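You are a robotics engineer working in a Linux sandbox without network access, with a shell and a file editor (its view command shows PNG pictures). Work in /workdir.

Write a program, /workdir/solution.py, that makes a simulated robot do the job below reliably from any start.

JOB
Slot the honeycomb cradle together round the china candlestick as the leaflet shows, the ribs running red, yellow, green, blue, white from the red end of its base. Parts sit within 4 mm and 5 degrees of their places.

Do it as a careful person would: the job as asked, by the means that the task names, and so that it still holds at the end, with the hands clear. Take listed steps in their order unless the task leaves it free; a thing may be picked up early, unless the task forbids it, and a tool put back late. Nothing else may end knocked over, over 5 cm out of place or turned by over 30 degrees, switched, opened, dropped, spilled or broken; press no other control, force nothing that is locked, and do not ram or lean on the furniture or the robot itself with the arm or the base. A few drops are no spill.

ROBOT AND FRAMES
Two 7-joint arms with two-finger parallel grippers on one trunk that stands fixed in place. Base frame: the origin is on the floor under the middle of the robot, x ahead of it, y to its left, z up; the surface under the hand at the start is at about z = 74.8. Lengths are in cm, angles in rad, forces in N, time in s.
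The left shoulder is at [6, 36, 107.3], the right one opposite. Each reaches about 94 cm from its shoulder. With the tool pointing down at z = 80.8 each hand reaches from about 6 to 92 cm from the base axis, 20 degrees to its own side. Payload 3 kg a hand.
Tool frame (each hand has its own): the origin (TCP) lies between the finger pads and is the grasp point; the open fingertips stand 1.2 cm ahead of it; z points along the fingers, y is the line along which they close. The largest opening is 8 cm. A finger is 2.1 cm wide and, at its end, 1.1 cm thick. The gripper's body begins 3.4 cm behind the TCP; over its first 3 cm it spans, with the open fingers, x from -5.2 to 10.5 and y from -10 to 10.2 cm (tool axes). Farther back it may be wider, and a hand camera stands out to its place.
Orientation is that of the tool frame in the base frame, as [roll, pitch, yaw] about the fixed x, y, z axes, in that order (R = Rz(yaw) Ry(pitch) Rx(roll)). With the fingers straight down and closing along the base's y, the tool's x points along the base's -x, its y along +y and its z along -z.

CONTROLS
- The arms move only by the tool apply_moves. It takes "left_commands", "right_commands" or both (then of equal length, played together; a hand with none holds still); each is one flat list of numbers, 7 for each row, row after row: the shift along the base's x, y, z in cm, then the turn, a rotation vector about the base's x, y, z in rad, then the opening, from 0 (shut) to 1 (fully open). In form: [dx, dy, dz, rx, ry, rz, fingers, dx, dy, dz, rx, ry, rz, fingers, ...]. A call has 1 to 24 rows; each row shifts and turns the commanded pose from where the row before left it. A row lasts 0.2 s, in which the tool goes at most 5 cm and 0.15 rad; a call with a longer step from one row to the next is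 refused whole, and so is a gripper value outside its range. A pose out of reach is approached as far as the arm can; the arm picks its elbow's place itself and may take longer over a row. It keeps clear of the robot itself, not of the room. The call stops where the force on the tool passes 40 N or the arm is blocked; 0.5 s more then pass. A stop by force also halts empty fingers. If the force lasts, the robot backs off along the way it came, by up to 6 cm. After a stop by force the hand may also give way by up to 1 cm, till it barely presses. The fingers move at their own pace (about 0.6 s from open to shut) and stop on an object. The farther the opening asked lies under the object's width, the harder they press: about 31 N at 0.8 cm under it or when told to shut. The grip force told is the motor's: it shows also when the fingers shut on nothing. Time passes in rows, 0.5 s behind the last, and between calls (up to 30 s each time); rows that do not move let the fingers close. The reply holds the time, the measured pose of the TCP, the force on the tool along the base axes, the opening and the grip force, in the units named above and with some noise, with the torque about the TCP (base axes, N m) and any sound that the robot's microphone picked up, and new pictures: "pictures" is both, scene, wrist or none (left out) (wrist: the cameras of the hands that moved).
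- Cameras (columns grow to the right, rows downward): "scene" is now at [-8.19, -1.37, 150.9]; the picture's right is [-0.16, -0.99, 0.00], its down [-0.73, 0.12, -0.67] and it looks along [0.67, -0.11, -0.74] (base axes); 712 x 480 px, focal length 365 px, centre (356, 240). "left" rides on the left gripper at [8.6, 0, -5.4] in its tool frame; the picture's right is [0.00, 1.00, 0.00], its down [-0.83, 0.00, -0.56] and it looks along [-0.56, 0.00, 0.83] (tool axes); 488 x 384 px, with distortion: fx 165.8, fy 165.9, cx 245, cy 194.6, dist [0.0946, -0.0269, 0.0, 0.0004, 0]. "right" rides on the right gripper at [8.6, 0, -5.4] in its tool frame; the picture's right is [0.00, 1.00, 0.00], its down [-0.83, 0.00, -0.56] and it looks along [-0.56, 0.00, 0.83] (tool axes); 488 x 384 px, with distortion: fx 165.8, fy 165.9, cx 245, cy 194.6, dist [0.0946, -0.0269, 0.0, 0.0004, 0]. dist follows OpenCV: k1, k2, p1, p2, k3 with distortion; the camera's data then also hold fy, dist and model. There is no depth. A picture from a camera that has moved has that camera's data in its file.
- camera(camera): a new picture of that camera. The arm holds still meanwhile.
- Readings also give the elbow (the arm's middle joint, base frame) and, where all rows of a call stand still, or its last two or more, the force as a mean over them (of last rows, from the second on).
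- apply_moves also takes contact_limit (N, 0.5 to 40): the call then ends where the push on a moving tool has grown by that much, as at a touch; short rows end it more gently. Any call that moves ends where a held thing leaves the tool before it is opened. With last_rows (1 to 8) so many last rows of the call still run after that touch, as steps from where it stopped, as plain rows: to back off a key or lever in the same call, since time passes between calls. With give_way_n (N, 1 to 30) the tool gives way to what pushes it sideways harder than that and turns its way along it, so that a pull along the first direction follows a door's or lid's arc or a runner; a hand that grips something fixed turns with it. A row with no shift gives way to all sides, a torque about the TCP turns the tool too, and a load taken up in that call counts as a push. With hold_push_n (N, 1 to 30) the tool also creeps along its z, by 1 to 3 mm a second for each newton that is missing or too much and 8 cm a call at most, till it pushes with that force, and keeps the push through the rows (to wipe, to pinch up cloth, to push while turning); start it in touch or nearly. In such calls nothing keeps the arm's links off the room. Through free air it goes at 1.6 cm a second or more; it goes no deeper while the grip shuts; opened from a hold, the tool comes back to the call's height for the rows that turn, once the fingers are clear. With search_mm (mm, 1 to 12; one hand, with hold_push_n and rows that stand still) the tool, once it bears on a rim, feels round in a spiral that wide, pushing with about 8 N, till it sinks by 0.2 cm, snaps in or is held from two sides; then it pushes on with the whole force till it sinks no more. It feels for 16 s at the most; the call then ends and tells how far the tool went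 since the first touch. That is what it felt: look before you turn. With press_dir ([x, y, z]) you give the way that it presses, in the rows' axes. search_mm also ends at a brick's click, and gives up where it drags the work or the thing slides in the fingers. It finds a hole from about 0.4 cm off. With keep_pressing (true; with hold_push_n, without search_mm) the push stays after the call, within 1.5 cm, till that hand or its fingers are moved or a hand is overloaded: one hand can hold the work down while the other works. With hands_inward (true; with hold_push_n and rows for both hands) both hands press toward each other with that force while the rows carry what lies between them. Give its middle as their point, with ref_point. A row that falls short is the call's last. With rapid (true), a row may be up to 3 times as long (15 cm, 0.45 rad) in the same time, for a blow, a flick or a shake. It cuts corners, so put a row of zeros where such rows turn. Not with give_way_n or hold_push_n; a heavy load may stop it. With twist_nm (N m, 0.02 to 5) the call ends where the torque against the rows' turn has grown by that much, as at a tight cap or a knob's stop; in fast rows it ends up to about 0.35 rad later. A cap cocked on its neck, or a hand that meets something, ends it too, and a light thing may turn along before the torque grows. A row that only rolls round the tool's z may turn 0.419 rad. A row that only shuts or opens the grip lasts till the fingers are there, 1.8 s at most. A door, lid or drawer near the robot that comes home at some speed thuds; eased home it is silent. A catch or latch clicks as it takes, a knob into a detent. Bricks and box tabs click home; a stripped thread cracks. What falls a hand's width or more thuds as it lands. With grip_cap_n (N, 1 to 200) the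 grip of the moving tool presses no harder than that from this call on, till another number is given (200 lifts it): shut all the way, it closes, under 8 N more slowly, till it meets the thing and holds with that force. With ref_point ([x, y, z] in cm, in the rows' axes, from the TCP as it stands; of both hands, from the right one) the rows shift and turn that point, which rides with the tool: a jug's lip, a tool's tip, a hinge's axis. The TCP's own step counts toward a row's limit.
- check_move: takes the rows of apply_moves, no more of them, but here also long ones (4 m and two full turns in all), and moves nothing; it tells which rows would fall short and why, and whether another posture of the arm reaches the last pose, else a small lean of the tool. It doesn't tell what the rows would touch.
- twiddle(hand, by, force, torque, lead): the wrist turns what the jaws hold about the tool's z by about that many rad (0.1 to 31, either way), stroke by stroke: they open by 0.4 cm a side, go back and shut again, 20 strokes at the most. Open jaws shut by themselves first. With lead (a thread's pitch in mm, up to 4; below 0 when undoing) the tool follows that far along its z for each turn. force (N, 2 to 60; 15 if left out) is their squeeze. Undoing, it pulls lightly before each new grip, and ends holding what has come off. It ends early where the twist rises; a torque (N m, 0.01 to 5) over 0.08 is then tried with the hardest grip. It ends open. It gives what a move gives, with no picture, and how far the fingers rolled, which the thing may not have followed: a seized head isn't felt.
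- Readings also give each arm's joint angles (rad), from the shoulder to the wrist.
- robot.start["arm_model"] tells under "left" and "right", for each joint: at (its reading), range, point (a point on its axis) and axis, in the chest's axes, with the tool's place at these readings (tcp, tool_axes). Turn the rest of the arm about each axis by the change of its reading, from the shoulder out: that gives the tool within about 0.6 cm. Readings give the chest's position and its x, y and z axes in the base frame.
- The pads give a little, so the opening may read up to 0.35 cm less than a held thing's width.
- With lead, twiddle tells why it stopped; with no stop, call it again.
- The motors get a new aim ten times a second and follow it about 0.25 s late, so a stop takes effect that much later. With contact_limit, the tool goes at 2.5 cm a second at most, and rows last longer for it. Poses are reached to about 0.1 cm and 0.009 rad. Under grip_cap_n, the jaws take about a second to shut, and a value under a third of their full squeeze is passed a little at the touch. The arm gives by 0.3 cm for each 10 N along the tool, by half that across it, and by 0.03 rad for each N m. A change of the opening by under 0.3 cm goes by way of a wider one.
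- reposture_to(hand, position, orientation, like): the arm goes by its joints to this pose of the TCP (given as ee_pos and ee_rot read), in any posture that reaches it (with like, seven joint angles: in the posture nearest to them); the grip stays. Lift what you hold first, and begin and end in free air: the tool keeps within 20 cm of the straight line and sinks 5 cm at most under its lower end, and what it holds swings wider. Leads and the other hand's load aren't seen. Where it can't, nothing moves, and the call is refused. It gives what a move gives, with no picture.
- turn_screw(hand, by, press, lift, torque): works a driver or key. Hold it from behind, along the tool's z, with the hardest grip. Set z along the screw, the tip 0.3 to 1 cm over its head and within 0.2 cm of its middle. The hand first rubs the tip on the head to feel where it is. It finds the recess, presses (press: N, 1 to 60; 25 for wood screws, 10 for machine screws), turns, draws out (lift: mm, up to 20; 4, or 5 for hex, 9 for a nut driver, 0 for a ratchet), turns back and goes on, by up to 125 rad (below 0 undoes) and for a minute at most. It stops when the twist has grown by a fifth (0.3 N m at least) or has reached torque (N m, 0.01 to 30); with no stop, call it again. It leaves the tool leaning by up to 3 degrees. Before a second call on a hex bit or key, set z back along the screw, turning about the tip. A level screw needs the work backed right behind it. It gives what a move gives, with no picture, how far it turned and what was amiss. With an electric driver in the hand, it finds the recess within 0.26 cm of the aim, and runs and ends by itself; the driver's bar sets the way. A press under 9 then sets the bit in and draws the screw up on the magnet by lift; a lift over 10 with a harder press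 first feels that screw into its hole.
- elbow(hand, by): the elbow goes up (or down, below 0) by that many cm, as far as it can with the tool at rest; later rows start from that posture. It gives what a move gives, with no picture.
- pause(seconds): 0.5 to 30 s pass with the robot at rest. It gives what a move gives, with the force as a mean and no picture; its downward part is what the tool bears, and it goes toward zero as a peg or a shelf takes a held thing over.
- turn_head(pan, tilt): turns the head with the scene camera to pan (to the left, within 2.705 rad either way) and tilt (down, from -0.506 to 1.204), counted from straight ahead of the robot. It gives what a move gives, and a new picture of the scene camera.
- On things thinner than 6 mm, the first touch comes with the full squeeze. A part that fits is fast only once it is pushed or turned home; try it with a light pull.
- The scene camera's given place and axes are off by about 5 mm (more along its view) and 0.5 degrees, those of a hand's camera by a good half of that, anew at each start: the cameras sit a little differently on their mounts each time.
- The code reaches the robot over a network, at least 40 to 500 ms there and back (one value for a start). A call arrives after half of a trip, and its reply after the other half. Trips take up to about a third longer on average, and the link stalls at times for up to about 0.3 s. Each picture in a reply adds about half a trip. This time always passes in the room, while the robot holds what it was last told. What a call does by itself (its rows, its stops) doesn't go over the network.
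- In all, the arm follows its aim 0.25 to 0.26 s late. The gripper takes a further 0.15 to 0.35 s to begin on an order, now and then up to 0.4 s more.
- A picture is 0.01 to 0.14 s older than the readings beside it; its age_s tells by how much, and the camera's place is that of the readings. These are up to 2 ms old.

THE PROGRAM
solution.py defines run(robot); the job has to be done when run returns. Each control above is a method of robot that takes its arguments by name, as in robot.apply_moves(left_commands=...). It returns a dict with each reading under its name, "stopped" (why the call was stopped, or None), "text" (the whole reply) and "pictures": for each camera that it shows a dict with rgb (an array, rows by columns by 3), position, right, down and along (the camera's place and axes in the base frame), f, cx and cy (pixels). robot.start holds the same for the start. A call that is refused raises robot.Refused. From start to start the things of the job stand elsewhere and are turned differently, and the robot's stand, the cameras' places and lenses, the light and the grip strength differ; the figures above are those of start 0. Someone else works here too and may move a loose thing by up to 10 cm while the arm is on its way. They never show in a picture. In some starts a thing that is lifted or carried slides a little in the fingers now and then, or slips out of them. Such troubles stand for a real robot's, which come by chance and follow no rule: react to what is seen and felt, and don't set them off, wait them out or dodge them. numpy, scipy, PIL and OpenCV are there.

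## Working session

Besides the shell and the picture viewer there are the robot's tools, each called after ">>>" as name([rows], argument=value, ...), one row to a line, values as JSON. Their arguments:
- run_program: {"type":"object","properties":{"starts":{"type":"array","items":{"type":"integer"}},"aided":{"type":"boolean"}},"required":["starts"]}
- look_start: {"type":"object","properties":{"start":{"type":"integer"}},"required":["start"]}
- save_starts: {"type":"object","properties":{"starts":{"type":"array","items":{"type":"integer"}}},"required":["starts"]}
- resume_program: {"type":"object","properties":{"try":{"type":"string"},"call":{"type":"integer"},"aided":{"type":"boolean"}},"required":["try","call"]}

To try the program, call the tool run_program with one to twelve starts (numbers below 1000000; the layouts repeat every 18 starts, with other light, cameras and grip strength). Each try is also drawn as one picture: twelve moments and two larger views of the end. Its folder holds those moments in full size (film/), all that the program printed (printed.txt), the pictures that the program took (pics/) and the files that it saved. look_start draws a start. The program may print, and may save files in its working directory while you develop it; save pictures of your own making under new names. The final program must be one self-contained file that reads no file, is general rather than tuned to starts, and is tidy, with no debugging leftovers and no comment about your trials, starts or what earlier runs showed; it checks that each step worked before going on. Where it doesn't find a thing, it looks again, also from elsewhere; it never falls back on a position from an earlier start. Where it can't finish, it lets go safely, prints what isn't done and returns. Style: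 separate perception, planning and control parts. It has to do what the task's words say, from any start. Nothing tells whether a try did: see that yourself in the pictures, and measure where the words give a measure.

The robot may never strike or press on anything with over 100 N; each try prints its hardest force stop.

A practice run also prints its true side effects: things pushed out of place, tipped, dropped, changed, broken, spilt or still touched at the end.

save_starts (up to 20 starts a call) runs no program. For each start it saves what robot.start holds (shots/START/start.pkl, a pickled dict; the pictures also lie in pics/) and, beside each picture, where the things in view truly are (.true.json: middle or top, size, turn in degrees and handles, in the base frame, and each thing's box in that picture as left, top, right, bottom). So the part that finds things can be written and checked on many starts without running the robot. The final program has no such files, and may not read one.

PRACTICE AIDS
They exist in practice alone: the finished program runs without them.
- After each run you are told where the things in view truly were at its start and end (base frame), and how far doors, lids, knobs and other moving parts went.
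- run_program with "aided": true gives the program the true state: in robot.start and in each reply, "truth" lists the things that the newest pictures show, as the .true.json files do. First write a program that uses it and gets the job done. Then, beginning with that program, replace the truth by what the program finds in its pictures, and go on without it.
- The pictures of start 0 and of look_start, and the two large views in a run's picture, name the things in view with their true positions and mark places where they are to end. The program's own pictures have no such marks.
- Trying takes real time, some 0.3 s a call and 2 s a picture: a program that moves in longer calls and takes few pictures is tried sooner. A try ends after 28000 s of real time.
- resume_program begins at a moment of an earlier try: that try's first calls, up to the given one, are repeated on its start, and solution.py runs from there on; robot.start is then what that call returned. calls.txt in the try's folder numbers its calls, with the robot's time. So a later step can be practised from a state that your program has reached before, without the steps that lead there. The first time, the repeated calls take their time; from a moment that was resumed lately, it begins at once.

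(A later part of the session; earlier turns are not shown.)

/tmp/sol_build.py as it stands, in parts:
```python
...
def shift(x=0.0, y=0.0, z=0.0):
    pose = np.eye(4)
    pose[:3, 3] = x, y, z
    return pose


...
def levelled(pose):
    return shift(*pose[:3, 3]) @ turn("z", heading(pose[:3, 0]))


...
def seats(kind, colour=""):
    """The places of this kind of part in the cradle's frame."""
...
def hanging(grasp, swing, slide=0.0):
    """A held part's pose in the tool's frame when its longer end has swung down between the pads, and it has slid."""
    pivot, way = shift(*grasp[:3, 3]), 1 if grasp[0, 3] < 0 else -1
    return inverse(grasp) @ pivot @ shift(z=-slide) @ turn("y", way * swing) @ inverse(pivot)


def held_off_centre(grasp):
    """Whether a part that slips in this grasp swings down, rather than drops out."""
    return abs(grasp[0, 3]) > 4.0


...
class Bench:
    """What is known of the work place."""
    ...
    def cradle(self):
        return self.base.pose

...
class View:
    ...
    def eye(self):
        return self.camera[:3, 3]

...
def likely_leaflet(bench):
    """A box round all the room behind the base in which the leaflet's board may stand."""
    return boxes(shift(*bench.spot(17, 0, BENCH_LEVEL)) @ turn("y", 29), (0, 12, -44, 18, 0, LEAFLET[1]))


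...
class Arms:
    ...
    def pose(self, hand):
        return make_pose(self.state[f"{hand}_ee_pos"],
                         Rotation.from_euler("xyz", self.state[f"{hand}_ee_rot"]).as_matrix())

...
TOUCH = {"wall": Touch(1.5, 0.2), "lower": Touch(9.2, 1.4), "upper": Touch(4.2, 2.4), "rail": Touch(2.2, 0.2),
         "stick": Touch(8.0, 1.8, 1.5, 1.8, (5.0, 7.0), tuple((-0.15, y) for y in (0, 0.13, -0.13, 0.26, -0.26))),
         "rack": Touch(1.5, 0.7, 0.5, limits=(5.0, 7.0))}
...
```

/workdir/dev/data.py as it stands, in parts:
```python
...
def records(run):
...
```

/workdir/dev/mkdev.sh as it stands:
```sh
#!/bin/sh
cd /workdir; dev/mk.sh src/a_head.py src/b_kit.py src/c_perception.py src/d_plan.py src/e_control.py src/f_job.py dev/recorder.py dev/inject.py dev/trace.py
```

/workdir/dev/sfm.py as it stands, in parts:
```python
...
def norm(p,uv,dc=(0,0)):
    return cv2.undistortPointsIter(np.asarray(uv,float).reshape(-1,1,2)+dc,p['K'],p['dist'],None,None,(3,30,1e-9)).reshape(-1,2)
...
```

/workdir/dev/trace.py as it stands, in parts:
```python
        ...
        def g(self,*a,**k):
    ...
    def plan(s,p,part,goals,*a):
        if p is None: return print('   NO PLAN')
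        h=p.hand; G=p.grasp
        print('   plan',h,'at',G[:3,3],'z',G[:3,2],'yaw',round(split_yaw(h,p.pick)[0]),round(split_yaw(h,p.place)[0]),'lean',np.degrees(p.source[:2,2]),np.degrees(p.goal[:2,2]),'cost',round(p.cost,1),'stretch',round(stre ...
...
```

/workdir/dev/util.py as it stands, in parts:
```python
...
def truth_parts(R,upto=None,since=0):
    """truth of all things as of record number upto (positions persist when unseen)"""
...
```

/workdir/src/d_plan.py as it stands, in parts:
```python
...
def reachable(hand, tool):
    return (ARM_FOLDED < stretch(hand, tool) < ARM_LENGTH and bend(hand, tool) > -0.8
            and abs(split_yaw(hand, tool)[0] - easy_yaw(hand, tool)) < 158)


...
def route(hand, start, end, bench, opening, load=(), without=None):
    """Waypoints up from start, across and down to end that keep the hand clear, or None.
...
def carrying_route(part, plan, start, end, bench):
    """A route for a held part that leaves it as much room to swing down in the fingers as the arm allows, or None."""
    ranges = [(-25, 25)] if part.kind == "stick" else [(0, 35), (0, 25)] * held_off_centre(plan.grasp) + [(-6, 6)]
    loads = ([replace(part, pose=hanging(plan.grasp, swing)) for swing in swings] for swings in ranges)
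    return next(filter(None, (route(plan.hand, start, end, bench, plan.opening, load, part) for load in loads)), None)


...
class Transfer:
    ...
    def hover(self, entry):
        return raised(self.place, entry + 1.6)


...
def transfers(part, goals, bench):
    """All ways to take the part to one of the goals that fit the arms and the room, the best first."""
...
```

>>> run_program(starts=[93,94,99,101], aided=true)

```text
start 93: the program crashed; ended at 83 s after 70 calls; force stops 0; side effects: none; picture: runs/025_start93/film.png
truly, at the start (base frame, cm): slotted side wall middle [75.5, 26.5, 79.4], turned -90.0 degrees; slotted top rail middle [74.5, 0.7, 75.8], turned 74.0 degrees; slotted side wall middle [78.6, 26.5, 79.4], turned -90.0 degrees; slotted top rail middle [60.9, 39.9, 75.8], turned -174.0 degrees; red-taped lower rib middle [56.5, 25.7, 77.3], turned 0.0 degrees; yellow-taped lower rib middle [56.5, 35.6, 77.3], turned 0.0 degrees; green-taped lower rib middle [56.5, 22.4, 77.3], turned 0.0 degrees; blue-taped lower rib middle [56.5, 32.3, 77.3], turned 0.0 degrees; white-taped lower rib middle [56.5, 29.0, 77.3], turned 0.0 degrees; red-taped upper rib middle [56.5, -24.7, 77.4], turned 0.0 degrees; yellow-taped upper rib middle [56.5, -34.6, 77.4], turned 0.0 degrees; green-taped upper rib middle [56.5, -28.0, 77.4], turned 0.0 degrees; blue-taped upper rib middle [56.5, -21.4, 77.4], turned 0.0 degrees; white-taped upper rib middle [56.5, -31.3, 77.4], turned 0.0 degrees; china candlestick middle [71.5, -26.7, 78.3], turned -9.0 degrees; cradle base middle [58.3, 0.5, 76.3], turned -90.0 degrees
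truly, at the end (base frame, cm): slotted side wall middle [75.5, 26.5, 79.4], turned -90.0 degrees; slotted top rail middle [74.5, 0.7, 75.8], turned 74.0 degrees; slotted side wall middle [78.6, 26.5, 79.4], turned -90.0 degrees; slotted top rail middle [60.9, 39.9, 75.8], turned -174.0 degrees; red-taped lower rib middle [56.5, 25.7, 77.3], turned 0.0 degrees; yellow-taped lower rib middle [56.5, 35.6, 77.3], turned 0.0 degrees; green-taped lower rib middle [56.5, 22.4, 77.3], turned 0.0 degrees; blue-taped lower rib middle [56.5, 32.3, 77.3], turned 0.0 degrees; white-taped lower rib middle [56.5, 29.0, 77.3], turned 0.0 degrees; red-taped upper rib middle [56.5, -24.7, 77.4], turned 0.0 degrees; yellow-taped upper rib middle [56.5, -34.6, 77.4], turned 0.0 degrees; green-taped upper rib middle [56.5, -28.0, 77.4], turned 0.0 degrees; blue-taped upper rib middle [56.5, -21.4, 77.4], turned 0.0 degrees; white-taped upper rib middle [56.5, -31.3, 77.4], turned 0.0 degrees; china candlestick middle [71.5, -26.7, 78.3], turned -9.0 degrees; cradle base middle [58.3, 0.5, 76.3], turned -90.0 degrees
[] [] 70 calls 128 s cpu
Traceback (most recent call last):
  File "solution.py", line 1839, in run
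    try: _plain_run(rec)
         ~~~~~~~~~~^^^^^
  File "solution.py", line 1692, in run
    job.assemble()
    ~~~~~~~~~~~~^^
  File "solution.py", line 1671, in assemble
    self.free_rails()
    ~~~~~~~~~~~~~~~^^
  File "solution.py", line 1793, in g
    try: r=f(self,*a,**k)
           ~^^^^^^^^^^^^^
  File "solution.py", line 1638, in free_rails
    hand = self.transfer(rail, spots).hand
           ~~~~~~~~~~~~~^^^^^^^^^^^^^
  File "solution.py", line 1570, in transfer
    targets, plan = goals, self.choose(part, goals)
                           ~~~~~~~~~~~^^^^^^^^^^^^^
  File "solution.py", line 1793, in g
    try: r=f(self,*a,**k)
           ~^^^^^^^^^^^^^
  File "solution.py", line 1452, in choose
    onward = there and self.onward(part, plan)
                       ~~~~~~~~~~~^^^^^^^^^^^^
  File "solution.py", line 1459, in onward
    way = carrying_route(part, plan, plan.lifted, plan.hover(self.touch(part, plan).entry), self.bench)
  File "solution.py", line 1026, in carrying_route
    ranges = [(-25, 25)] if part.kind == "stick" else [(0, 35), (0, 25)] * held_off_centre(plan.grasp) + [(-6, 6)]
                                                      ~~~~~~~~~~~~~~~~~~~^~~~~~~~~~~~~~~~~~~~~~~~~~~~~
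TypeError: can't multiply sequence by non-int of type 'numpy.bool'

start 94: the program crashed; ended at 98 s after 70 calls; force stops 0; side effects: none; picture: runs/025_start94/film.png
truly, at the start (base frame, cm): slotted side wall middle [85.5, 21.5, 79.4], turned -90.0 degrees; slotted top rail middle [79.3, 21.5, 76.6], turned -90.0 degrees; slotted side wall middle [88.6, 21.5, 79.4], turned -90.0 degrees; slotted top rail middle [82.4, 21.5, 76.6], turned -90.0 degrees; red-taped lower rib middle [66.5, 20.7, 77.3], turned 0.0 degrees; yellow-taped lower rib middle [66.5, 30.6, 77.3], turned 0.0 degrees; green-taped lower rib middle [66.5, 17.4, 77.3], turned 0.0 degrees; blue-taped lower rib middle [66.5, 27.3, 77.3], turned 0.0 degrees; white-taped lower rib middle [66.5, 24.0, 77.3], turned 0.0 degrees; red-taped upper rib middle [66.5, -29.7, 77.4], turned 0.0 degrees; yellow-taped upper rib middle [66.5, -39.6, 77.4], turned 0.0 degrees; green-taped upper rib middle [66.5, -33.0, 77.4], turned 0.0 degrees; blue-taped upper rib middle [66.5, -26.4, 77.4], turned 0.0 degrees; white-taped upper rib middle [66.5, -36.3, 77.4], turned 0.0 degrees; china candlestick middle [81.5, -31.7, 78.3], turned -9.0 degrees; cradle base middle [68.3, -4.5, 76.3], turned -90.0 degrees
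truly, at the end (base frame, cm): slotted side wall middle [85.5, 21.5, 79.4], turned -90.0 degrees; slotted top rail middle [79.3, 21.5, 76.6], turned -90.0 degrees; slotted side wall middle [88.6, 21.5, 79.4], turned -90.0 degrees; slotted top rail middle [82.4, 21.5, 76.6], turned -90.0 degrees; red-taped lower rib middle [66.5, 20.7, 77.3], turned 0.0 degrees; yellow-taped lower rib middle [66.5, 30.6, 77.3], turned 0.0 degrees; green-taped lower rib middle [66.5, 17.4, 77.3], turned 0.0 degrees; blue-taped lower rib middle [66.5, 27.3, 77.3], turned 0.0 degrees; white-taped lower rib middle [66.5, 24.0, 77.3], turned 0.0 degrees; red-taped upper rib middle [66.5, -29.7, 77.4], turned 0.0 degrees; yellow-taped upper rib middle [66.5, -39.6, 77.4], turned 0.0 degrees; green-taped upper rib middle [66.5, -33.0, 77.4], turned 0.0 degrees; blue-taped upper rib middle [66.5, -26.4, 77.4], turned 0.0 degrees; white-taped upper rib middle [66.5, -36.3, 77.4], turned 0.0 degrees; china candlestick middle [81.5, -31.7, 78.3], turned -9.0 degrees; cradle base middle [68.3, -4.5, 76.3], turned -90.0 degrees
[] [] 70 calls 104 s cpu
Traceback (most recent call last):
  File "solution.py", line 1839, in run
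    try: _plain_run(rec)
         ~~~~~~~~~~^^^^^
  File "solution.py", line 1692, in run
    job.assemble()
    ~~~~~~~~~~~~^^
  File "solution.py", line 1677, in assemble
    self.fit(part)
    ~~~~~~~~^^^^^^
  File "solution.py", line 1793, in g
    try: r=f(self,*a,**k)
           ~^^^^^^^^^^^^^
  File "solution.py", line 1657, in fit
    plan = plan or self.transfer(part, sorted(places, key=lambda place: -place[0, 3]))
                   ~~~~~~~~~~~~~^^^^^^^^^^^^^^^^^^^^^^^^^^^^^^^^^^^^^^^^^^^^^^^^^^^^^^
  File "solution.py", line 1570, in transfer
    targets, plan = goals, self.choose(part, goals)
                           ~~~~~~~~~~~^^^^^^^^^^^^^
  File "solution.py", line 1793, in g
    try: r=f(self,*a,**k)
           ~^^^^^^^^^^^^^
  File "solution.py", line 1452, in choose
    onward = there and self.onward(part, plan)
                       ~~~~~~~~~~~^^^^^^^^^^^^
  File "solution.py", line 1459, in onward
    way = carrying_route(part, plan, plan.lifted, plan.hover(self.touch(part, plan).entry), self.bench)
  File "solution.py", line 1026, in carrying_route
    ranges = [(-25, 25)] if part.kind == "stick" else [(0, 35), (0, 25)] * held_off_centre(plan.grasp) + [(-6, 6)]
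                                                      ~~~~~~~~~~~~~~~~~~~^~~~~~~~~~~~~~~~~~~~~~~~~~~~~
TypeError: can't multiply sequence by non-int of type 'numpy.bool'

start 99: the program crashed; ended at 84 s after 71 calls; force stops 0; side effects: none; picture: runs/025_start99/film.png
truly, at the start (base frame, cm): slotted side wall middle [85.5, 16.5, 79.4], turned -90.0 degrees; slotted top rail middle [79.3, 16.5, 76.6], turned -90.0 degrees; slotted side wall middle [88.6, 16.5, 79.4], turned -90.0 degrees; slotted top rail middle [82.4, 16.5, 76.6], turned -90.0 degrees; red-taped lower rib middle [66.5, 15.7, 77.3], turned 0.0 degrees; yellow-taped lower rib middle [66.5, 25.6, 77.3], turned 0.0 degrees; green-taped lower rib middle [66.5, 12.4, 77.3], turned 0.0 degrees; blue-taped lower rib middle [66.5, 22.3, 77.3], turned 0.0 degrees; white-taped lower rib middle [66.5, 19.0, 77.3], turned 0.0 degrees; red-taped upper rib middle [66.5, -34.7, 77.4], turned 0.0 degrees; yellow-taped upper rib middle [66.5, -44.6, 77.4], turned 0.0 degrees; green-taped upper rib middle [66.5, -38.0, 77.4], turned 0.0 degrees; blue-taped upper rib middle [66.5, -31.4, 77.4], turned 0.0 degrees; white-taped upper rib middle [66.5, -41.3, 77.4], turned 0.0 degrees; china candlestick middle [81.5, -36.7, 78.3], turned -9.0 degrees; cradle base middle [68.3, -9.5, 76.3], turned -90.0 degrees
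truly, at the end (base frame, cm): slotted side wall middle [85.5, 16.5, 79.4], turned -90.0 degrees; slotted top rail middle [79.3, 16.5, 76.6], turned -90.0 degrees; slotted side wall middle [88.6, 16.5, 79.4], turned -90.0 degrees; slotted top rail middle [82.4, 16.5, 76.6], turned -90.0 degrees; red-taped lower rib middle [66.5, 15.7, 77.3], turned 0.0 degrees; yellow-taped lower rib middle [66.5, 25.6, 77.3], turned 0.0 degrees; green-taped lower rib middle [66.5, 12.4, 77.3], turned 0.0 degrees; blue-taped lower rib middle [66.5, 22.3, 77.3], turned 0.0 degrees; white-taped lower rib middle [66.5, 19.0, 77.3], turned 0.0 degrees; red-taped upper rib middle [66.5, -34.7, 77.4], turned 0.0 degrees; yellow-taped upper rib middle [66.5, -44.6, 77.4], turned 0.0 degrees; green-taped upper rib middle [66.5, -38.0, 77.4], turned 0.0 degrees; blue-taped upper rib middle [66.5, -31.4, 77.4], turned 0.0 degrees; white-taped upper rib middle [66.5, -41.3, 77.4], turned 0.0 degrees; china candlestick middle [81.5, -36.7, 78.3], turned -9.0 degrees; cradle base middle [68.3, -9.5, 76.3], turned -90.0 degrees
[] [] 71 calls 109 s cpu
Traceback (most recent call last):
  File "solution.py", line 1839, in run
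    try: _plain_run(rec)
         ~~~~~~~~~~^^^^^
  File "solution.py", line 1692, in run
    job.assemble()
    ~~~~~~~~~~~~^^
  File "solution.py", line 1677, in assemble
    self.fit(part)
    ~~~~~~~~^^^^^^
  File "solution.py", line 1793, in g
    try: r=f(self,*a,**k)
           ~^^^^^^^^^^^^^
  File "solution.py", line 1657, in fit
    plan = plan or self.transfer(part, sorted(places, key=lambda place: -place[0, 3]))
                   ~~~~~~~~~~~~~^^^^^^^^^^^^^^^^^^^^^^^^^^^^^^^^^^^^^^^^^^^^^^^^^^^^^^
  File "solution.py", line 1570, in transfer
    targets, plan = goals, self.choose(part, goals)
                           ~~~~~~~~~~~^^^^^^^^^^^^^
  File "solution.py", line 1793, in g
    try: r=f(self,*a,**k)
           ~^^^^^^^^^^^^^
  File "solution.py", line 1452, in choose
    onward = there and self.onward(part, plan)
                       ~~~~~~~~~~~^^^^^^^^^^^^
  File "solution.py", line 1459, in onward
    way = carrying_route(part, plan, plan.lifted, plan.hover(self.touch(part, plan).entry), self.bench)
  File "solution.py", line 1026, in carrying_route
    ranges = [(-25, 25)] if part.kind == "stick" else [(0, 35), (0, 25)] * held_off_centre(plan.grasp) + [(-6, 6)]
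                                                      ~~~~~~~~~~~~~~~~~~~^~~~~~~~~~~~~~~~~~~~~~~~~~~~~
TypeError: can't multiply sequence by non-int of type 'numpy.bool'

start 101: the program crashed; ended at 81 s after 70 calls; force stops 0; side effects: none; picture: runs/025_start101/film.png
truly, at the start (base frame, cm): slotted side wall middle [60.6, 26.5, 79.4], turned -90.0 degrees; slotted top rail middle [54.4, 26.5, 76.6], turned -90.0 degrees; slotted side wall middle [63.7, 26.5, 79.4], turned -90.0 degrees; slotted top rail middle [77.9, 22.5, 75.8], turned 91.0 degrees; red-taped lower rib middle [41.5, 25.7, 77.3], turned 0.0 degrees; yellow-taped lower rib middle [41.5, 35.6, 77.3], turned 0.0 degrees; green-taped lower rib middle [41.5, 22.4, 77.3], turned 0.0 degrees; blue-taped lower rib middle [41.5, 32.3, 77.3], turned 0.0 degrees; white-taped lower rib middle [41.5, 29.0, 77.3], turned 0.0 degrees; red-taped upper rib middle [41.5, -24.7, 77.4], turned 0.0 degrees; yellow-taped upper rib middle [41.5, -34.6, 77.4], turned 0.0 degrees; green-taped upper rib middle [41.5, -28.0, 77.4], turned 0.0 degrees; blue-taped upper rib middle [41.5, -21.4, 77.4], turned 0.0 degrees; white-taped upper rib middle [41.5, -31.3, 77.4], turned 0.0 degrees; china candlestick middle [56.5, -26.7, 78.3], turned -9.0 degrees; leaflet middle [75.4, -16.8, 87.3], turned -84.0 degrees
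truly, at the end (base frame, cm): slotted side wall middle [60.6, 26.5, 79.4], turned -90.0 degrees; slotted top rail middle [54.4, 26.5, 76.6], turned -90.0 degrees; slotted side wall middle [63.7, 26.5, 79.4], turned -90.0 degrees; slotted top rail middle [77.9, 22.5, 75.8], turned 91.0 degrees; red-taped lower rib middle [41.5, 25.7, 77.3], turned 0.0 degrees; yellow-taped lower rib middle [41.5, 35.6, 77.3], turned 0.0 degrees; green-taped lower rib middle [41.5, 22.4, 77.3], turned 0.0 degrees; blue-taped lower rib middle [41.5, 32.3, 77.3], turned 0.0 degrees; white-taped lower rib middle [41.5, 29.0, 77.3], turned 0.0 degrees; red-taped upper rib middle [41.5, -24.7, 77.4], turned 0.0 degrees; yellow-taped upper rib middle [41.5, -34.6, 77.4], turned 0.0 degrees; green-taped upper rib middle [41.5, -28.0, 77.4], turned 0.0 degrees; blue-taped upper rib middle [41.5, -21.4, 77.4], turned 0.0 degrees; white-taped upper rib middle [41.5, -31.3, 77.4], turned 0.0 degrees; china candlestick middle [56.5, -26.7, 78.3], turned -9.0 degrees; cradle base middle [43.3, 0.5, 76.3], turned -90.0 degrees
[] [] 70 calls 121 s cpu
Traceback (most recent call last):
  File "solution.py", line 1839, in run
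    try: _plain_run(rec)
         ~~~~~~~~~~^^^^^
  File "solution.py", line 1692, in run
    job.assemble()
    ~~~~~~~~~~~~^^
  File "solution.py", line 1677, in assemble
    self.fit(part)
    ~~~~~~~~^^^^^^
  File "solution.py", line 1793, in g
    try: r=f(self,*a,**k)
           ~^^^^^^^^^^^^^
  File "solution.py", line 1657, in fit
    plan = plan or self.transfer(part, sorted(places, key=lambda place: -place[0, 3]))
                   ~~~~~~~~~~~~~^^^^^^^^^^^^^^^^^^^^^^^^^^^^^^^^^^^^^^^^^^^^^^^^^^^^^^
  File "solution.py", line 1570, in transfer
    targets, plan = goals, self.choose(part, goals)
                           ~~~~~~~~~~~^^^^^^^^^^^^^
  File "solution.py", line 1793, in g
    try: r=f(self,*a,**k)
           ~^^^^^^^^^^^^^
  File "solution.py", line 1452, in choose
    onward = there and self.onward(part, plan)
                       ~~~~~~~~~~~^^^^^^^^^^^^
  File "solution.py", line 1459, in onward
    way = carrying_route(part, plan, plan.lifted, plan.hover(self.touch(part, plan).entry), self.bench)
  File "solution.py", line 1026, in carrying_route
    ranges = [(-25, 25)] if part.kind == "stick" else [(0, 35), (0, 25)] * held_off_centre(plan.grasp) + [(-6, 6)]
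                                                      ~~~~~~~~~~~~~~~~~~~^~~~~~~~~~~~~~~~~~~~~~~~~~~~~
TypeError: can't multiply sequence by non-int of type 'numpy.bool'
```

```bash
cd /workdir; python3 - <<'E'
def sub(f,a,b):
    s=open(f).read(); assert s.count(a)==1,(f,a,s.count(a)); open(f,'w').write(s.replace(a,b))
sub('src/d_plan.py','''    ranges = [(-25, 25)] if part.kind == "stick" else [(0, 35), (0, 25)] * held_off_centre(plan.grasp) + [(-6, 6)]
    loads = ([replace(part, pose=hanging(plan.grasp, swing)) for swing in swings] for swings in ranges)
    return next(filter(None, (route(plan.hand, start, end, bench, plan.opening, load, part) for load in loads)), None)
''','''    least = (-25, 25) if part.kind == "stick" else (-6, 6)
    for swings in ((0, 35), (0, 25), least) if held_off_centre(plan.grasp) else (least,):
        load = [replace(part, pose=hanging(plan.grasp, swing)) for swing in swings]
        way = route(plan.hand, start, end, bench, plan.opening, load, part)
        if way:
            return way
    return None
''')
E
cat > dev/t_carry.py <<'E'
import sys,time,glob; sys.path.insert(0,'/workdir/dev')
from util import *
import sol
from sol import *
calls=[]; r0=sol.route
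def rt(*a): w=r0(*a); calls.append(w is not None); return w
sol.route=rt
seen=set()
for f in sorted(glob.glob('/workdir/runs/01[135]*/log.pkl')):
    n=int(f.split('start')[1].split('/')[0])%18
    if n in seen: continue
    seen.add(n)
    P=truth_parts(records(f.split('/')[-2])[:24])
    b=Bench([p for p in P if p.kind=='base'][0])
    for p in b.parts:
        q=[q for q in P if (q.kind,q.colour)==(p.kind,p.colour)][0]; P.remove(q); p.pose=q.pose
    b.fixtures=[likely_leaflet(b)@np.eye(15)]; b.fixtures[0][0,0]+=6
    b.parts[:2]=sorted(b.parts[:2],key=lambda p:p.pose[0,3]); out=[]; t0=time.time()
    for p in b.parts:
        if p.kind in('stick',): p.pose=b.cradle@seats('stick')[0]; continue
        goals=[g for g in (b.cradle@s for s in seats(p.kind,p.colour)) if not any(np.allclose(g,o.pose) for o in b.parts)]
        W=transfers(p,sorted(goals,key=lambda g:-g[0,3]),b)
        if not W: out.append('none'); p.pose=goals[0]; continue
        w=W[0]
        if held_off_centre(w.grasp):
            calls.clear(); way=carrying_route(p,w,w.lifted,w.hover(TOUCH[p.kind].entry),b); k=len(calls)
            backs=[]
            for goal in (levelled(w.source),w.source):
                calls.clear(); bk=way and carrying_route(p,w,way[-2],goal@shift(z=11)@w.grasp,b); backs.append(len(calls) if bk and reachable(w.hand,goal@w.grasp) else 'x')
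            out.append(f"{p.kind[0]}{k}/{way and round(way[0][2,3]-b.level)}:{backs[0]}{backs[1]}")
        p.pose=min(goals,key=lambda g:np.linalg.norm(g[:3,3]-w.goal[:3,3]))
    print(n,b.cradle[:2,3],' '.join(out),round(time.time()-t0),flush=True)
E
timeout 570 python3 dev/t_carry.py
```

```text
3 [58.3  0.5] l1/22:11 l1/22:11 l1/22:11 l1/24:11 l1/24:11 u1/22:11 none r1/27:11 43
5 [58.3 -9.5] l1/22:11 l1/22:11 l1/24:11 l1/22:11 l1/22:11 u1/22:11 37
7 [68.3 -9.5] w1/24:x1 l1/22:11 l1/22:11 l1/22:11 l1/22:11 l1/22:11 u1/22:11 29
8 [58.3 -9.5] l1/22:11 l1/22:11 l1/24:11 l1/22:11 l1/22:11 u1/22:11 r1/27:11 39
9 [68.3 -9.5] w1/24:x1 l1/22:11 l1/22:11 l1/22:11 l1/22:11 l1/22:11 u1/22:11 28
10 [63.3  0.5] l3/17:11 l1/22:11 l1/22:11 l1/24:11 l1/24:11 u1/22:11 36
12 [68.3 -9.5] w1/24:x1 l1/22:11 l1/22:11 l1/22:11 l1/22:11 l1/22:11 u1/22:11 29
13 [58.3 -9.5] l1/22:11 l1/22:11 l1/24:11 l1/22:11 l1/22:11 u1/22:11 37
16 [68.3  0.5] l1/22:11 l1/22:11 l1/22:11 l1/24:11 l1/24:11 u1/22:11 30
17 [58.3  0.5] l1/22:11 l1/22:11 l1/22:11 l1/24:11 l1/24:11 u1/22:11 41
1 [ 68.3 -14.5] w1/24:x1 l1/22:11 l1/22:11 l1/22:11 l1/22:11 l1/22:11 u1/22:11 r1/27:11 31
2 [63.3 -9.5] l1/22:11 l1/22:11 l1/22:11 l1/22:11 l1/22:11 u1/22:11 35
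4 [68.3 -4.5] l1/22:11 l1/22:11 l1/22:11 l1/22:11 l1/22:11 u1/22:11 33
6 [63.3  0.5] l3/17:11 l1/22:11 l1/22:11 l1/24:11 l1/24:11 u1/22:11 none 41
11 [43.3  0.5] l1/22:11 l1/22:11 l1/22:11 l1/22:11 l1/22:11 u1/22:11 none 43
```

```bash
cd /workdir; dev/mkdev.sh
```

```text
(no output)
```

>>> run_program(starts=[93,99,101], aided=true)

```text
start 93: the program ran to its end; ended at 590 s after 373 calls; force stops 0; side effects: none; picture: runs/026_start93/film.png
truly, at the start (base frame, cm): slotted side wall middle [75.5, 26.5, 79.4], turned -90.0 degrees; slotted top rail middle [74.5, 0.7, 75.8], turned 74.0 degrees; slotted side wall middle [78.6, 26.5, 79.4], turned -90.0 degrees; slotted top rail middle [60.9, 39.9, 75.8], turned -174.0 degrees; red-taped lower rib middle [56.5, 25.7, 77.3], turned 0.0 degrees; yellow-taped lower rib middle [56.5, 35.6, 77.3], turned 0.0 degrees; green-taped lower rib middle [56.5, 22.4, 77.3], turned 0.0 degrees; blue-taped lower rib middle [56.5, 32.3, 77.3], turned 0.0 degrees; white-taped lower rib middle [56.5, 29.0, 77.3], turned 0.0 degrees; red-taped upper rib middle [56.5, -24.7, 77.4], turned 0.0 degrees; yellow-taped upper rib middle [56.5, -34.6, 77.4], turned 0.0 degrees; green-taped upper rib middle [56.5, -28.0, 77.4], turned 0.0 degrees; blue-taped upper rib middle [56.5, -21.4, 77.4], turned 0.0 degrees; white-taped upper rib middle [56.5, -31.3, 77.4], turned 0.0 degrees; china candlestick middle [71.5, -26.7, 78.3], turned -9.0 degrees; cradle base middle [58.3, 0.5, 76.3], turned -90.0 degrees
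truly, at the end (base frame, cm): slotted side wall middle [53.3, 0.4, 80.9], turned -90.0 degrees; slotted top rail middle [74.5, 0.7, 75.8], turned 74.0 degrees; slotted side wall middle [63.3, 0.5, 80.9], turned -90.0 degrees; slotted top rail middle [60.9, 39.9, 75.8], turned -174.0 degrees; red-taped lower rib middle [58.3, 9.5, 78.8], turned 0.0 degrees; yellow-taped lower rib middle [49.7, 35.6, 77.3], turned 0.0 degrees; green-taped lower rib middle [56.5, 22.4, 77.3], turned 0.0 degrees; blue-taped lower rib middle [56.5, 32.3, 77.3], turned 0.0 degrees; white-taped lower rib middle [56.5, 29.0, 77.3], turned 0.0 degrees; red-taped upper rib middle [56.5, -24.7, 77.4], turned 0.0 degrees; yellow-taped upper rib middle [56.5, -34.6, 77.4], turned 0.0 degrees; green-taped upper rib middle [56.5, -28.0, 77.4], turned 0.0 degrees; blue-taped upper rib middle [56.5, -21.4, 77.4], turned 0.0 degrees; white-taped upper rib middle [56.5, -31.3, 77.4], turned 0.0 degrees; china candlestick middle [71.5, -26.7, 78.3], turned -9.0 degrees
[('swung', 'red lower rib'), ('swung', 'red lower rib'), ('swung', 'red lower rib'), ('lower', 'red lower rib'), ('deliver', 'red lower rib'), ('swung', 'yellow lower rib'), ('swung', 'yellow lower rib'), ('swung', 'yellow lower rib'), ('lower', 'yellow lower rib'), ('lower', 'yellow lower rib')] ['Stopped: the yellow lower rib can neither be set in nor be put back.  Not in place: yellow lower rib, green lower rib, blue lower rib, white lower rib, candlestick, red upper rib, yellow upper rib, gr'] 373 calls 141 s cpu

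start 99: the program ran to its end; ended at 318 s after 197 calls; force stops 0; side effects: none; picture: runs/026_start99/film.png
truly, at the start (base frame, cm): slotted side wall middle [85.5, 16.5, 79.4], turned -90.0 degrees; slotted top rail middle [79.3, 16.5, 76.6], turned -90.0 degrees; slotted side wall middle [88.6, 16.5, 79.4], turned -90.0 degrees; slotted top rail middle [82.4, 16.5, 76.6], turned -90.0 degrees; red-taped lower rib middle [66.5, 15.7, 77.3], turned 0.0 degrees; yellow-taped lower rib middle [66.5, 25.6, 77.3], turned 0.0 degrees; green-taped lower rib middle [66.5, 12.4, 77.3], turned 0.0 degrees; blue-taped lower rib middle [66.5, 22.3, 77.3], turned 0.0 degrees; white-taped lower rib middle [66.5, 19.0, 77.3], turned 0.0 degrees; red-taped upper rib middle [66.5, -34.7, 77.4], turned 0.0 degrees; yellow-taped upper rib middle [66.5, -44.6, 77.4], turned 0.0 degrees; green-taped upper rib middle [66.5, -38.0, 77.4], turned 0.0 degrees; blue-taped upper rib middle [66.5, -31.4, 77.4], turned 0.0 degrees; white-taped upper rib middle [66.5, -41.3, 77.4], turned 0.0 degrees; china candlestick middle [81.5, -36.7, 78.3], turned -9.0 degrees; cradle base middle [68.3, -9.5, 76.3], turned -90.0 degrees
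truly, at the end (base frame, cm): slotted side wall middle [63.3, -9.5, 80.9], turned -90.0 degrees; slotted top rail middle [79.3, 16.5, 76.6], turned -90.0 degrees; slotted side wall middle [87.0, 18.6, 80.6], turned -87.0 degrees; slotted top rail middle [82.4, 16.5, 76.6], turned -90.0 degrees; red-taped lower rib middle [66.5, 15.7, 77.3], turned 0.0 degrees; yellow-taped lower rib middle [66.5, 25.6, 77.3], turned 0.0 degrees; green-taped lower rib middle [66.5, 12.4, 77.3], turned 0.0 degrees; blue-taped lower rib middle [66.5, 22.3, 77.3], turned 0.0 degrees; white-taped lower rib middle [66.5, 19.0, 77.3], turned 0.0 degrees; red-taped upper rib middle [66.5, -34.7, 77.4], turned 0.0 degrees; yellow-taped upper rib middle [66.5, -44.6, 77.4], turned 0.0 degrees; green-taped upper rib middle [66.5, -38.0, 77.4], turned 0.0 degrees; blue-taped upper rib middle [66.5, -31.4, 77.4], turned 0.0 degrees; white-taped upper rib middle [66.5, -41.3, 77.4], turned 0.0 degrees; china candlestick middle [81.5, -36.7, 78.3], turned -9.0 degrees
[('pick_up', 'side wall'), ('swung', 'side wall'), ('swung', 'side wall'), ('swung', 'side wall'), ('lower', 'side wall')] ['Stopped: the side wall can neither be set in nor be put back.  Not in place: side wall, red lower rib, yellow lower rib, green lower rib, blue lower rib, white lower rib, candlestick, red upper rib, y'] 197 calls 115 s cpu

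start 101: the program ran to its end; ended at 1685 s after 1024 calls; force stops 0; side effects: none; picture: runs/026_start101/film.png
truly, at the start (base frame, cm): slotted side wall middle [60.6, 26.5, 79.4], turned -90.0 degrees; slotted top rail middle [54.4, 26.5, 76.6], turned -90.0 degrees; slotted side wall middle [63.7, 26.5, 79.4], turned -90.0 degrees; slotted top rail middle [77.9, 22.5, 75.8], turned 91.0 degrees; red-taped lower rib middle [41.5, 25.7, 77.3], turned 0.0 degrees; yellow-taped lower rib middle [41.5, 35.6, 77.3], turned 0.0 degrees; green-taped lower rib middle [41.5, 22.4, 77.3], turned 0.0 degrees; blue-taped lower rib middle [41.5, 32.3, 77.3], turned 0.0 degrees; white-taped lower rib middle [41.5, 29.0, 77.3], turned 0.0 degrees; red-taped upper rib middle [41.5, -24.7, 77.4], turned 0.0 degrees; yellow-taped upper rib middle [41.5, -34.6, 77.4], turned 0.0 degrees; green-taped upper rib middle [41.5, -28.0, 77.4], turned 0.0 degrees; blue-taped upper rib middle [41.5, -21.4, 77.4], turned 0.0 degrees; white-taped upper rib middle [41.5, -31.3, 77.4], turned 0.0 degrees; china candlestick middle [56.5, -26.7, 78.3], turned -9.0 degrees; leaflet middle [75.4, -16.8, 87.3], turned -84.0 degrees
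truly, at the end (base frame, cm): slotted side wall middle [38.4, 0.6, 80.9], turned -90.0 degrees; slotted top rail middle [40.6, 0.6, 86.1], turned -90.0 degrees; slotted side wall middle [48.4, 0.5, 80.9], turned -90.0 degrees; slotted top rail middle [46.1, 0.5, 86.1], turned 90.0 degrees; red-taped lower rib middle [43.3, 9.6, 78.8], turned 0.0 degrees; yellow-taped lower rib middle [43.4, 5.1, 78.8], turned 0.0 degrees; green-taped lower rib middle [43.3, 0.6, 78.8], turned 0.0 degrees; blue-taped lower rib middle [43.4, -4.0, 78.8], turned 0.0 degrees; white-taped lower rib middle [43.4, -8.4, 78.8], turned 0.0 degrees; red-taped upper rib middle [43.4, 9.6, 83.9], turned 0.0 degrees; yellow-taped upper rib middle [43.4, 5.1, 83.9], turned 0.0 degrees; green-taped upper rib middle [43.4, 0.6, 83.9], turned 0.0 degrees; blue-taped upper rib middle [43.3, -3.9, 83.9], turned 0.0 degrees; white-taped upper rib middle [43.3, -8.4, 83.9], turned 0.0 degrees; china candlestick middle [43.4, 0.4, 81.2], turned -65.0 degrees
[('swung', 'red lower rib'), ('swung', 'red lower rib'), ('swung', 'red lower rib'), ('deliver', 'red lower rib'), ('lower', 'yellow lower rib'), ('deliver', 'yellow lower rib'), ('swung', 'green lower rib'), ('swung', 'green lower rib'), ('swung', 'green lower rib'), ('deliver', 'green lower rib'), ('swung', 'blue lower rib'), ('swung', 'blue lower rib'), ('swung', 'blue lower rib'), ('deliver', 'blue lower rib'), ('swung', 'white lower rib'), ('swung', 'white lower rib'), ('swung', 'white lower rib'), ('deliver', 'white lower rib'), ('correct', 'candlestick'), ('swung', 'blue upper rib'), ('swung', 'blue upper rib'), ('swung', 'blue upper rib'), ('deliver', 'blue upper rib')] ['The cradle stands round the candlestick.\n'] 1024 calls 337 s cpu
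```

```bash
cd /workdir && ls && ls dev runs | head -150 && wc -l src/*.py
```

```text
dev
pics
runs
shots
solution.py
src
start0
v
dev:
board.py
cal.pkl
cal0_left.npy
cal0_right.npy
cal2.pkl
cases.py
data.py
elbow.py
exp6.py
final.py
hist.py
inject.py
inject_drops.py
inject_swing.py
job7.py
job8.py
lib0.py
lib1.py
lib2.py
logshow.py
mk.sh
mkclean.sh
mkdev.sh
ortho.py
plantest.py
probe.py
recorder.py
sfm.py
shelf.py
show.py
solution_run017.py
src_v10
src_v11
src_v12
src_v13
t1.py
t2.py
t3.py
t_above.py
t_along.py
t_along2.py
t_ba.py
t_base.py
t_cal.py
t_carry.py
t_col.py
t_det.py
t_feat.py
t_feat2.py
t_gap.py
t_hand.py
t_hang.py
t_hang0.py
t_held.py
t_held2.py
t_heldstat.py
t_lean.py
t_loc.py
t_lu.py
t_ov.py
t_prop.py
t_rim.py
t_seat.py
t_seat2.py
t_survey.py
t_white.py
tl.py
trace.py
util.py

runs:
002_start0
003_start0
004_start0
004_start18
005_start10
005_start13
005_start17
005_start5
006_start1
006_start17
006_start2
006_start5
007_start0
007_start1
007_start14
007_start15
007_start4
007_start7
008_start10
008_start11
008_start12
008_start13
008_start16
008_start2
008_start3
008_start5
008_start6
008_start9
009_start16
009_start3
010_start19
010_start20
010_start22
010_start23
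010_start24
010_start25
010_start26
010_start29
010_start32
010_start36
011_start21
011_start23
011_start25
011_start26
011_start27
011_start28
011_start29
011_start30
011_start31
011_start33
011_start34
011_start35
012_start21
012_start25
012_start29
012_start33
013_start37
013_start38
013_start39
013_start40
013_start41
013_start42
013_start43
013_start44
013_start45
013_start46
013_start47
013_start48
014_start48
014_start49
014_start50
014_start51
014_start52
014_start53
014_start54
014_start55
014_start56
014_start57
  115 src/a_head.py
  246 src/b_kit.py
  534 src/c_perception.py
  303 src/d_plan.py
   99 src/e_control.py
  394 src/f_job.py
 1691 total
```

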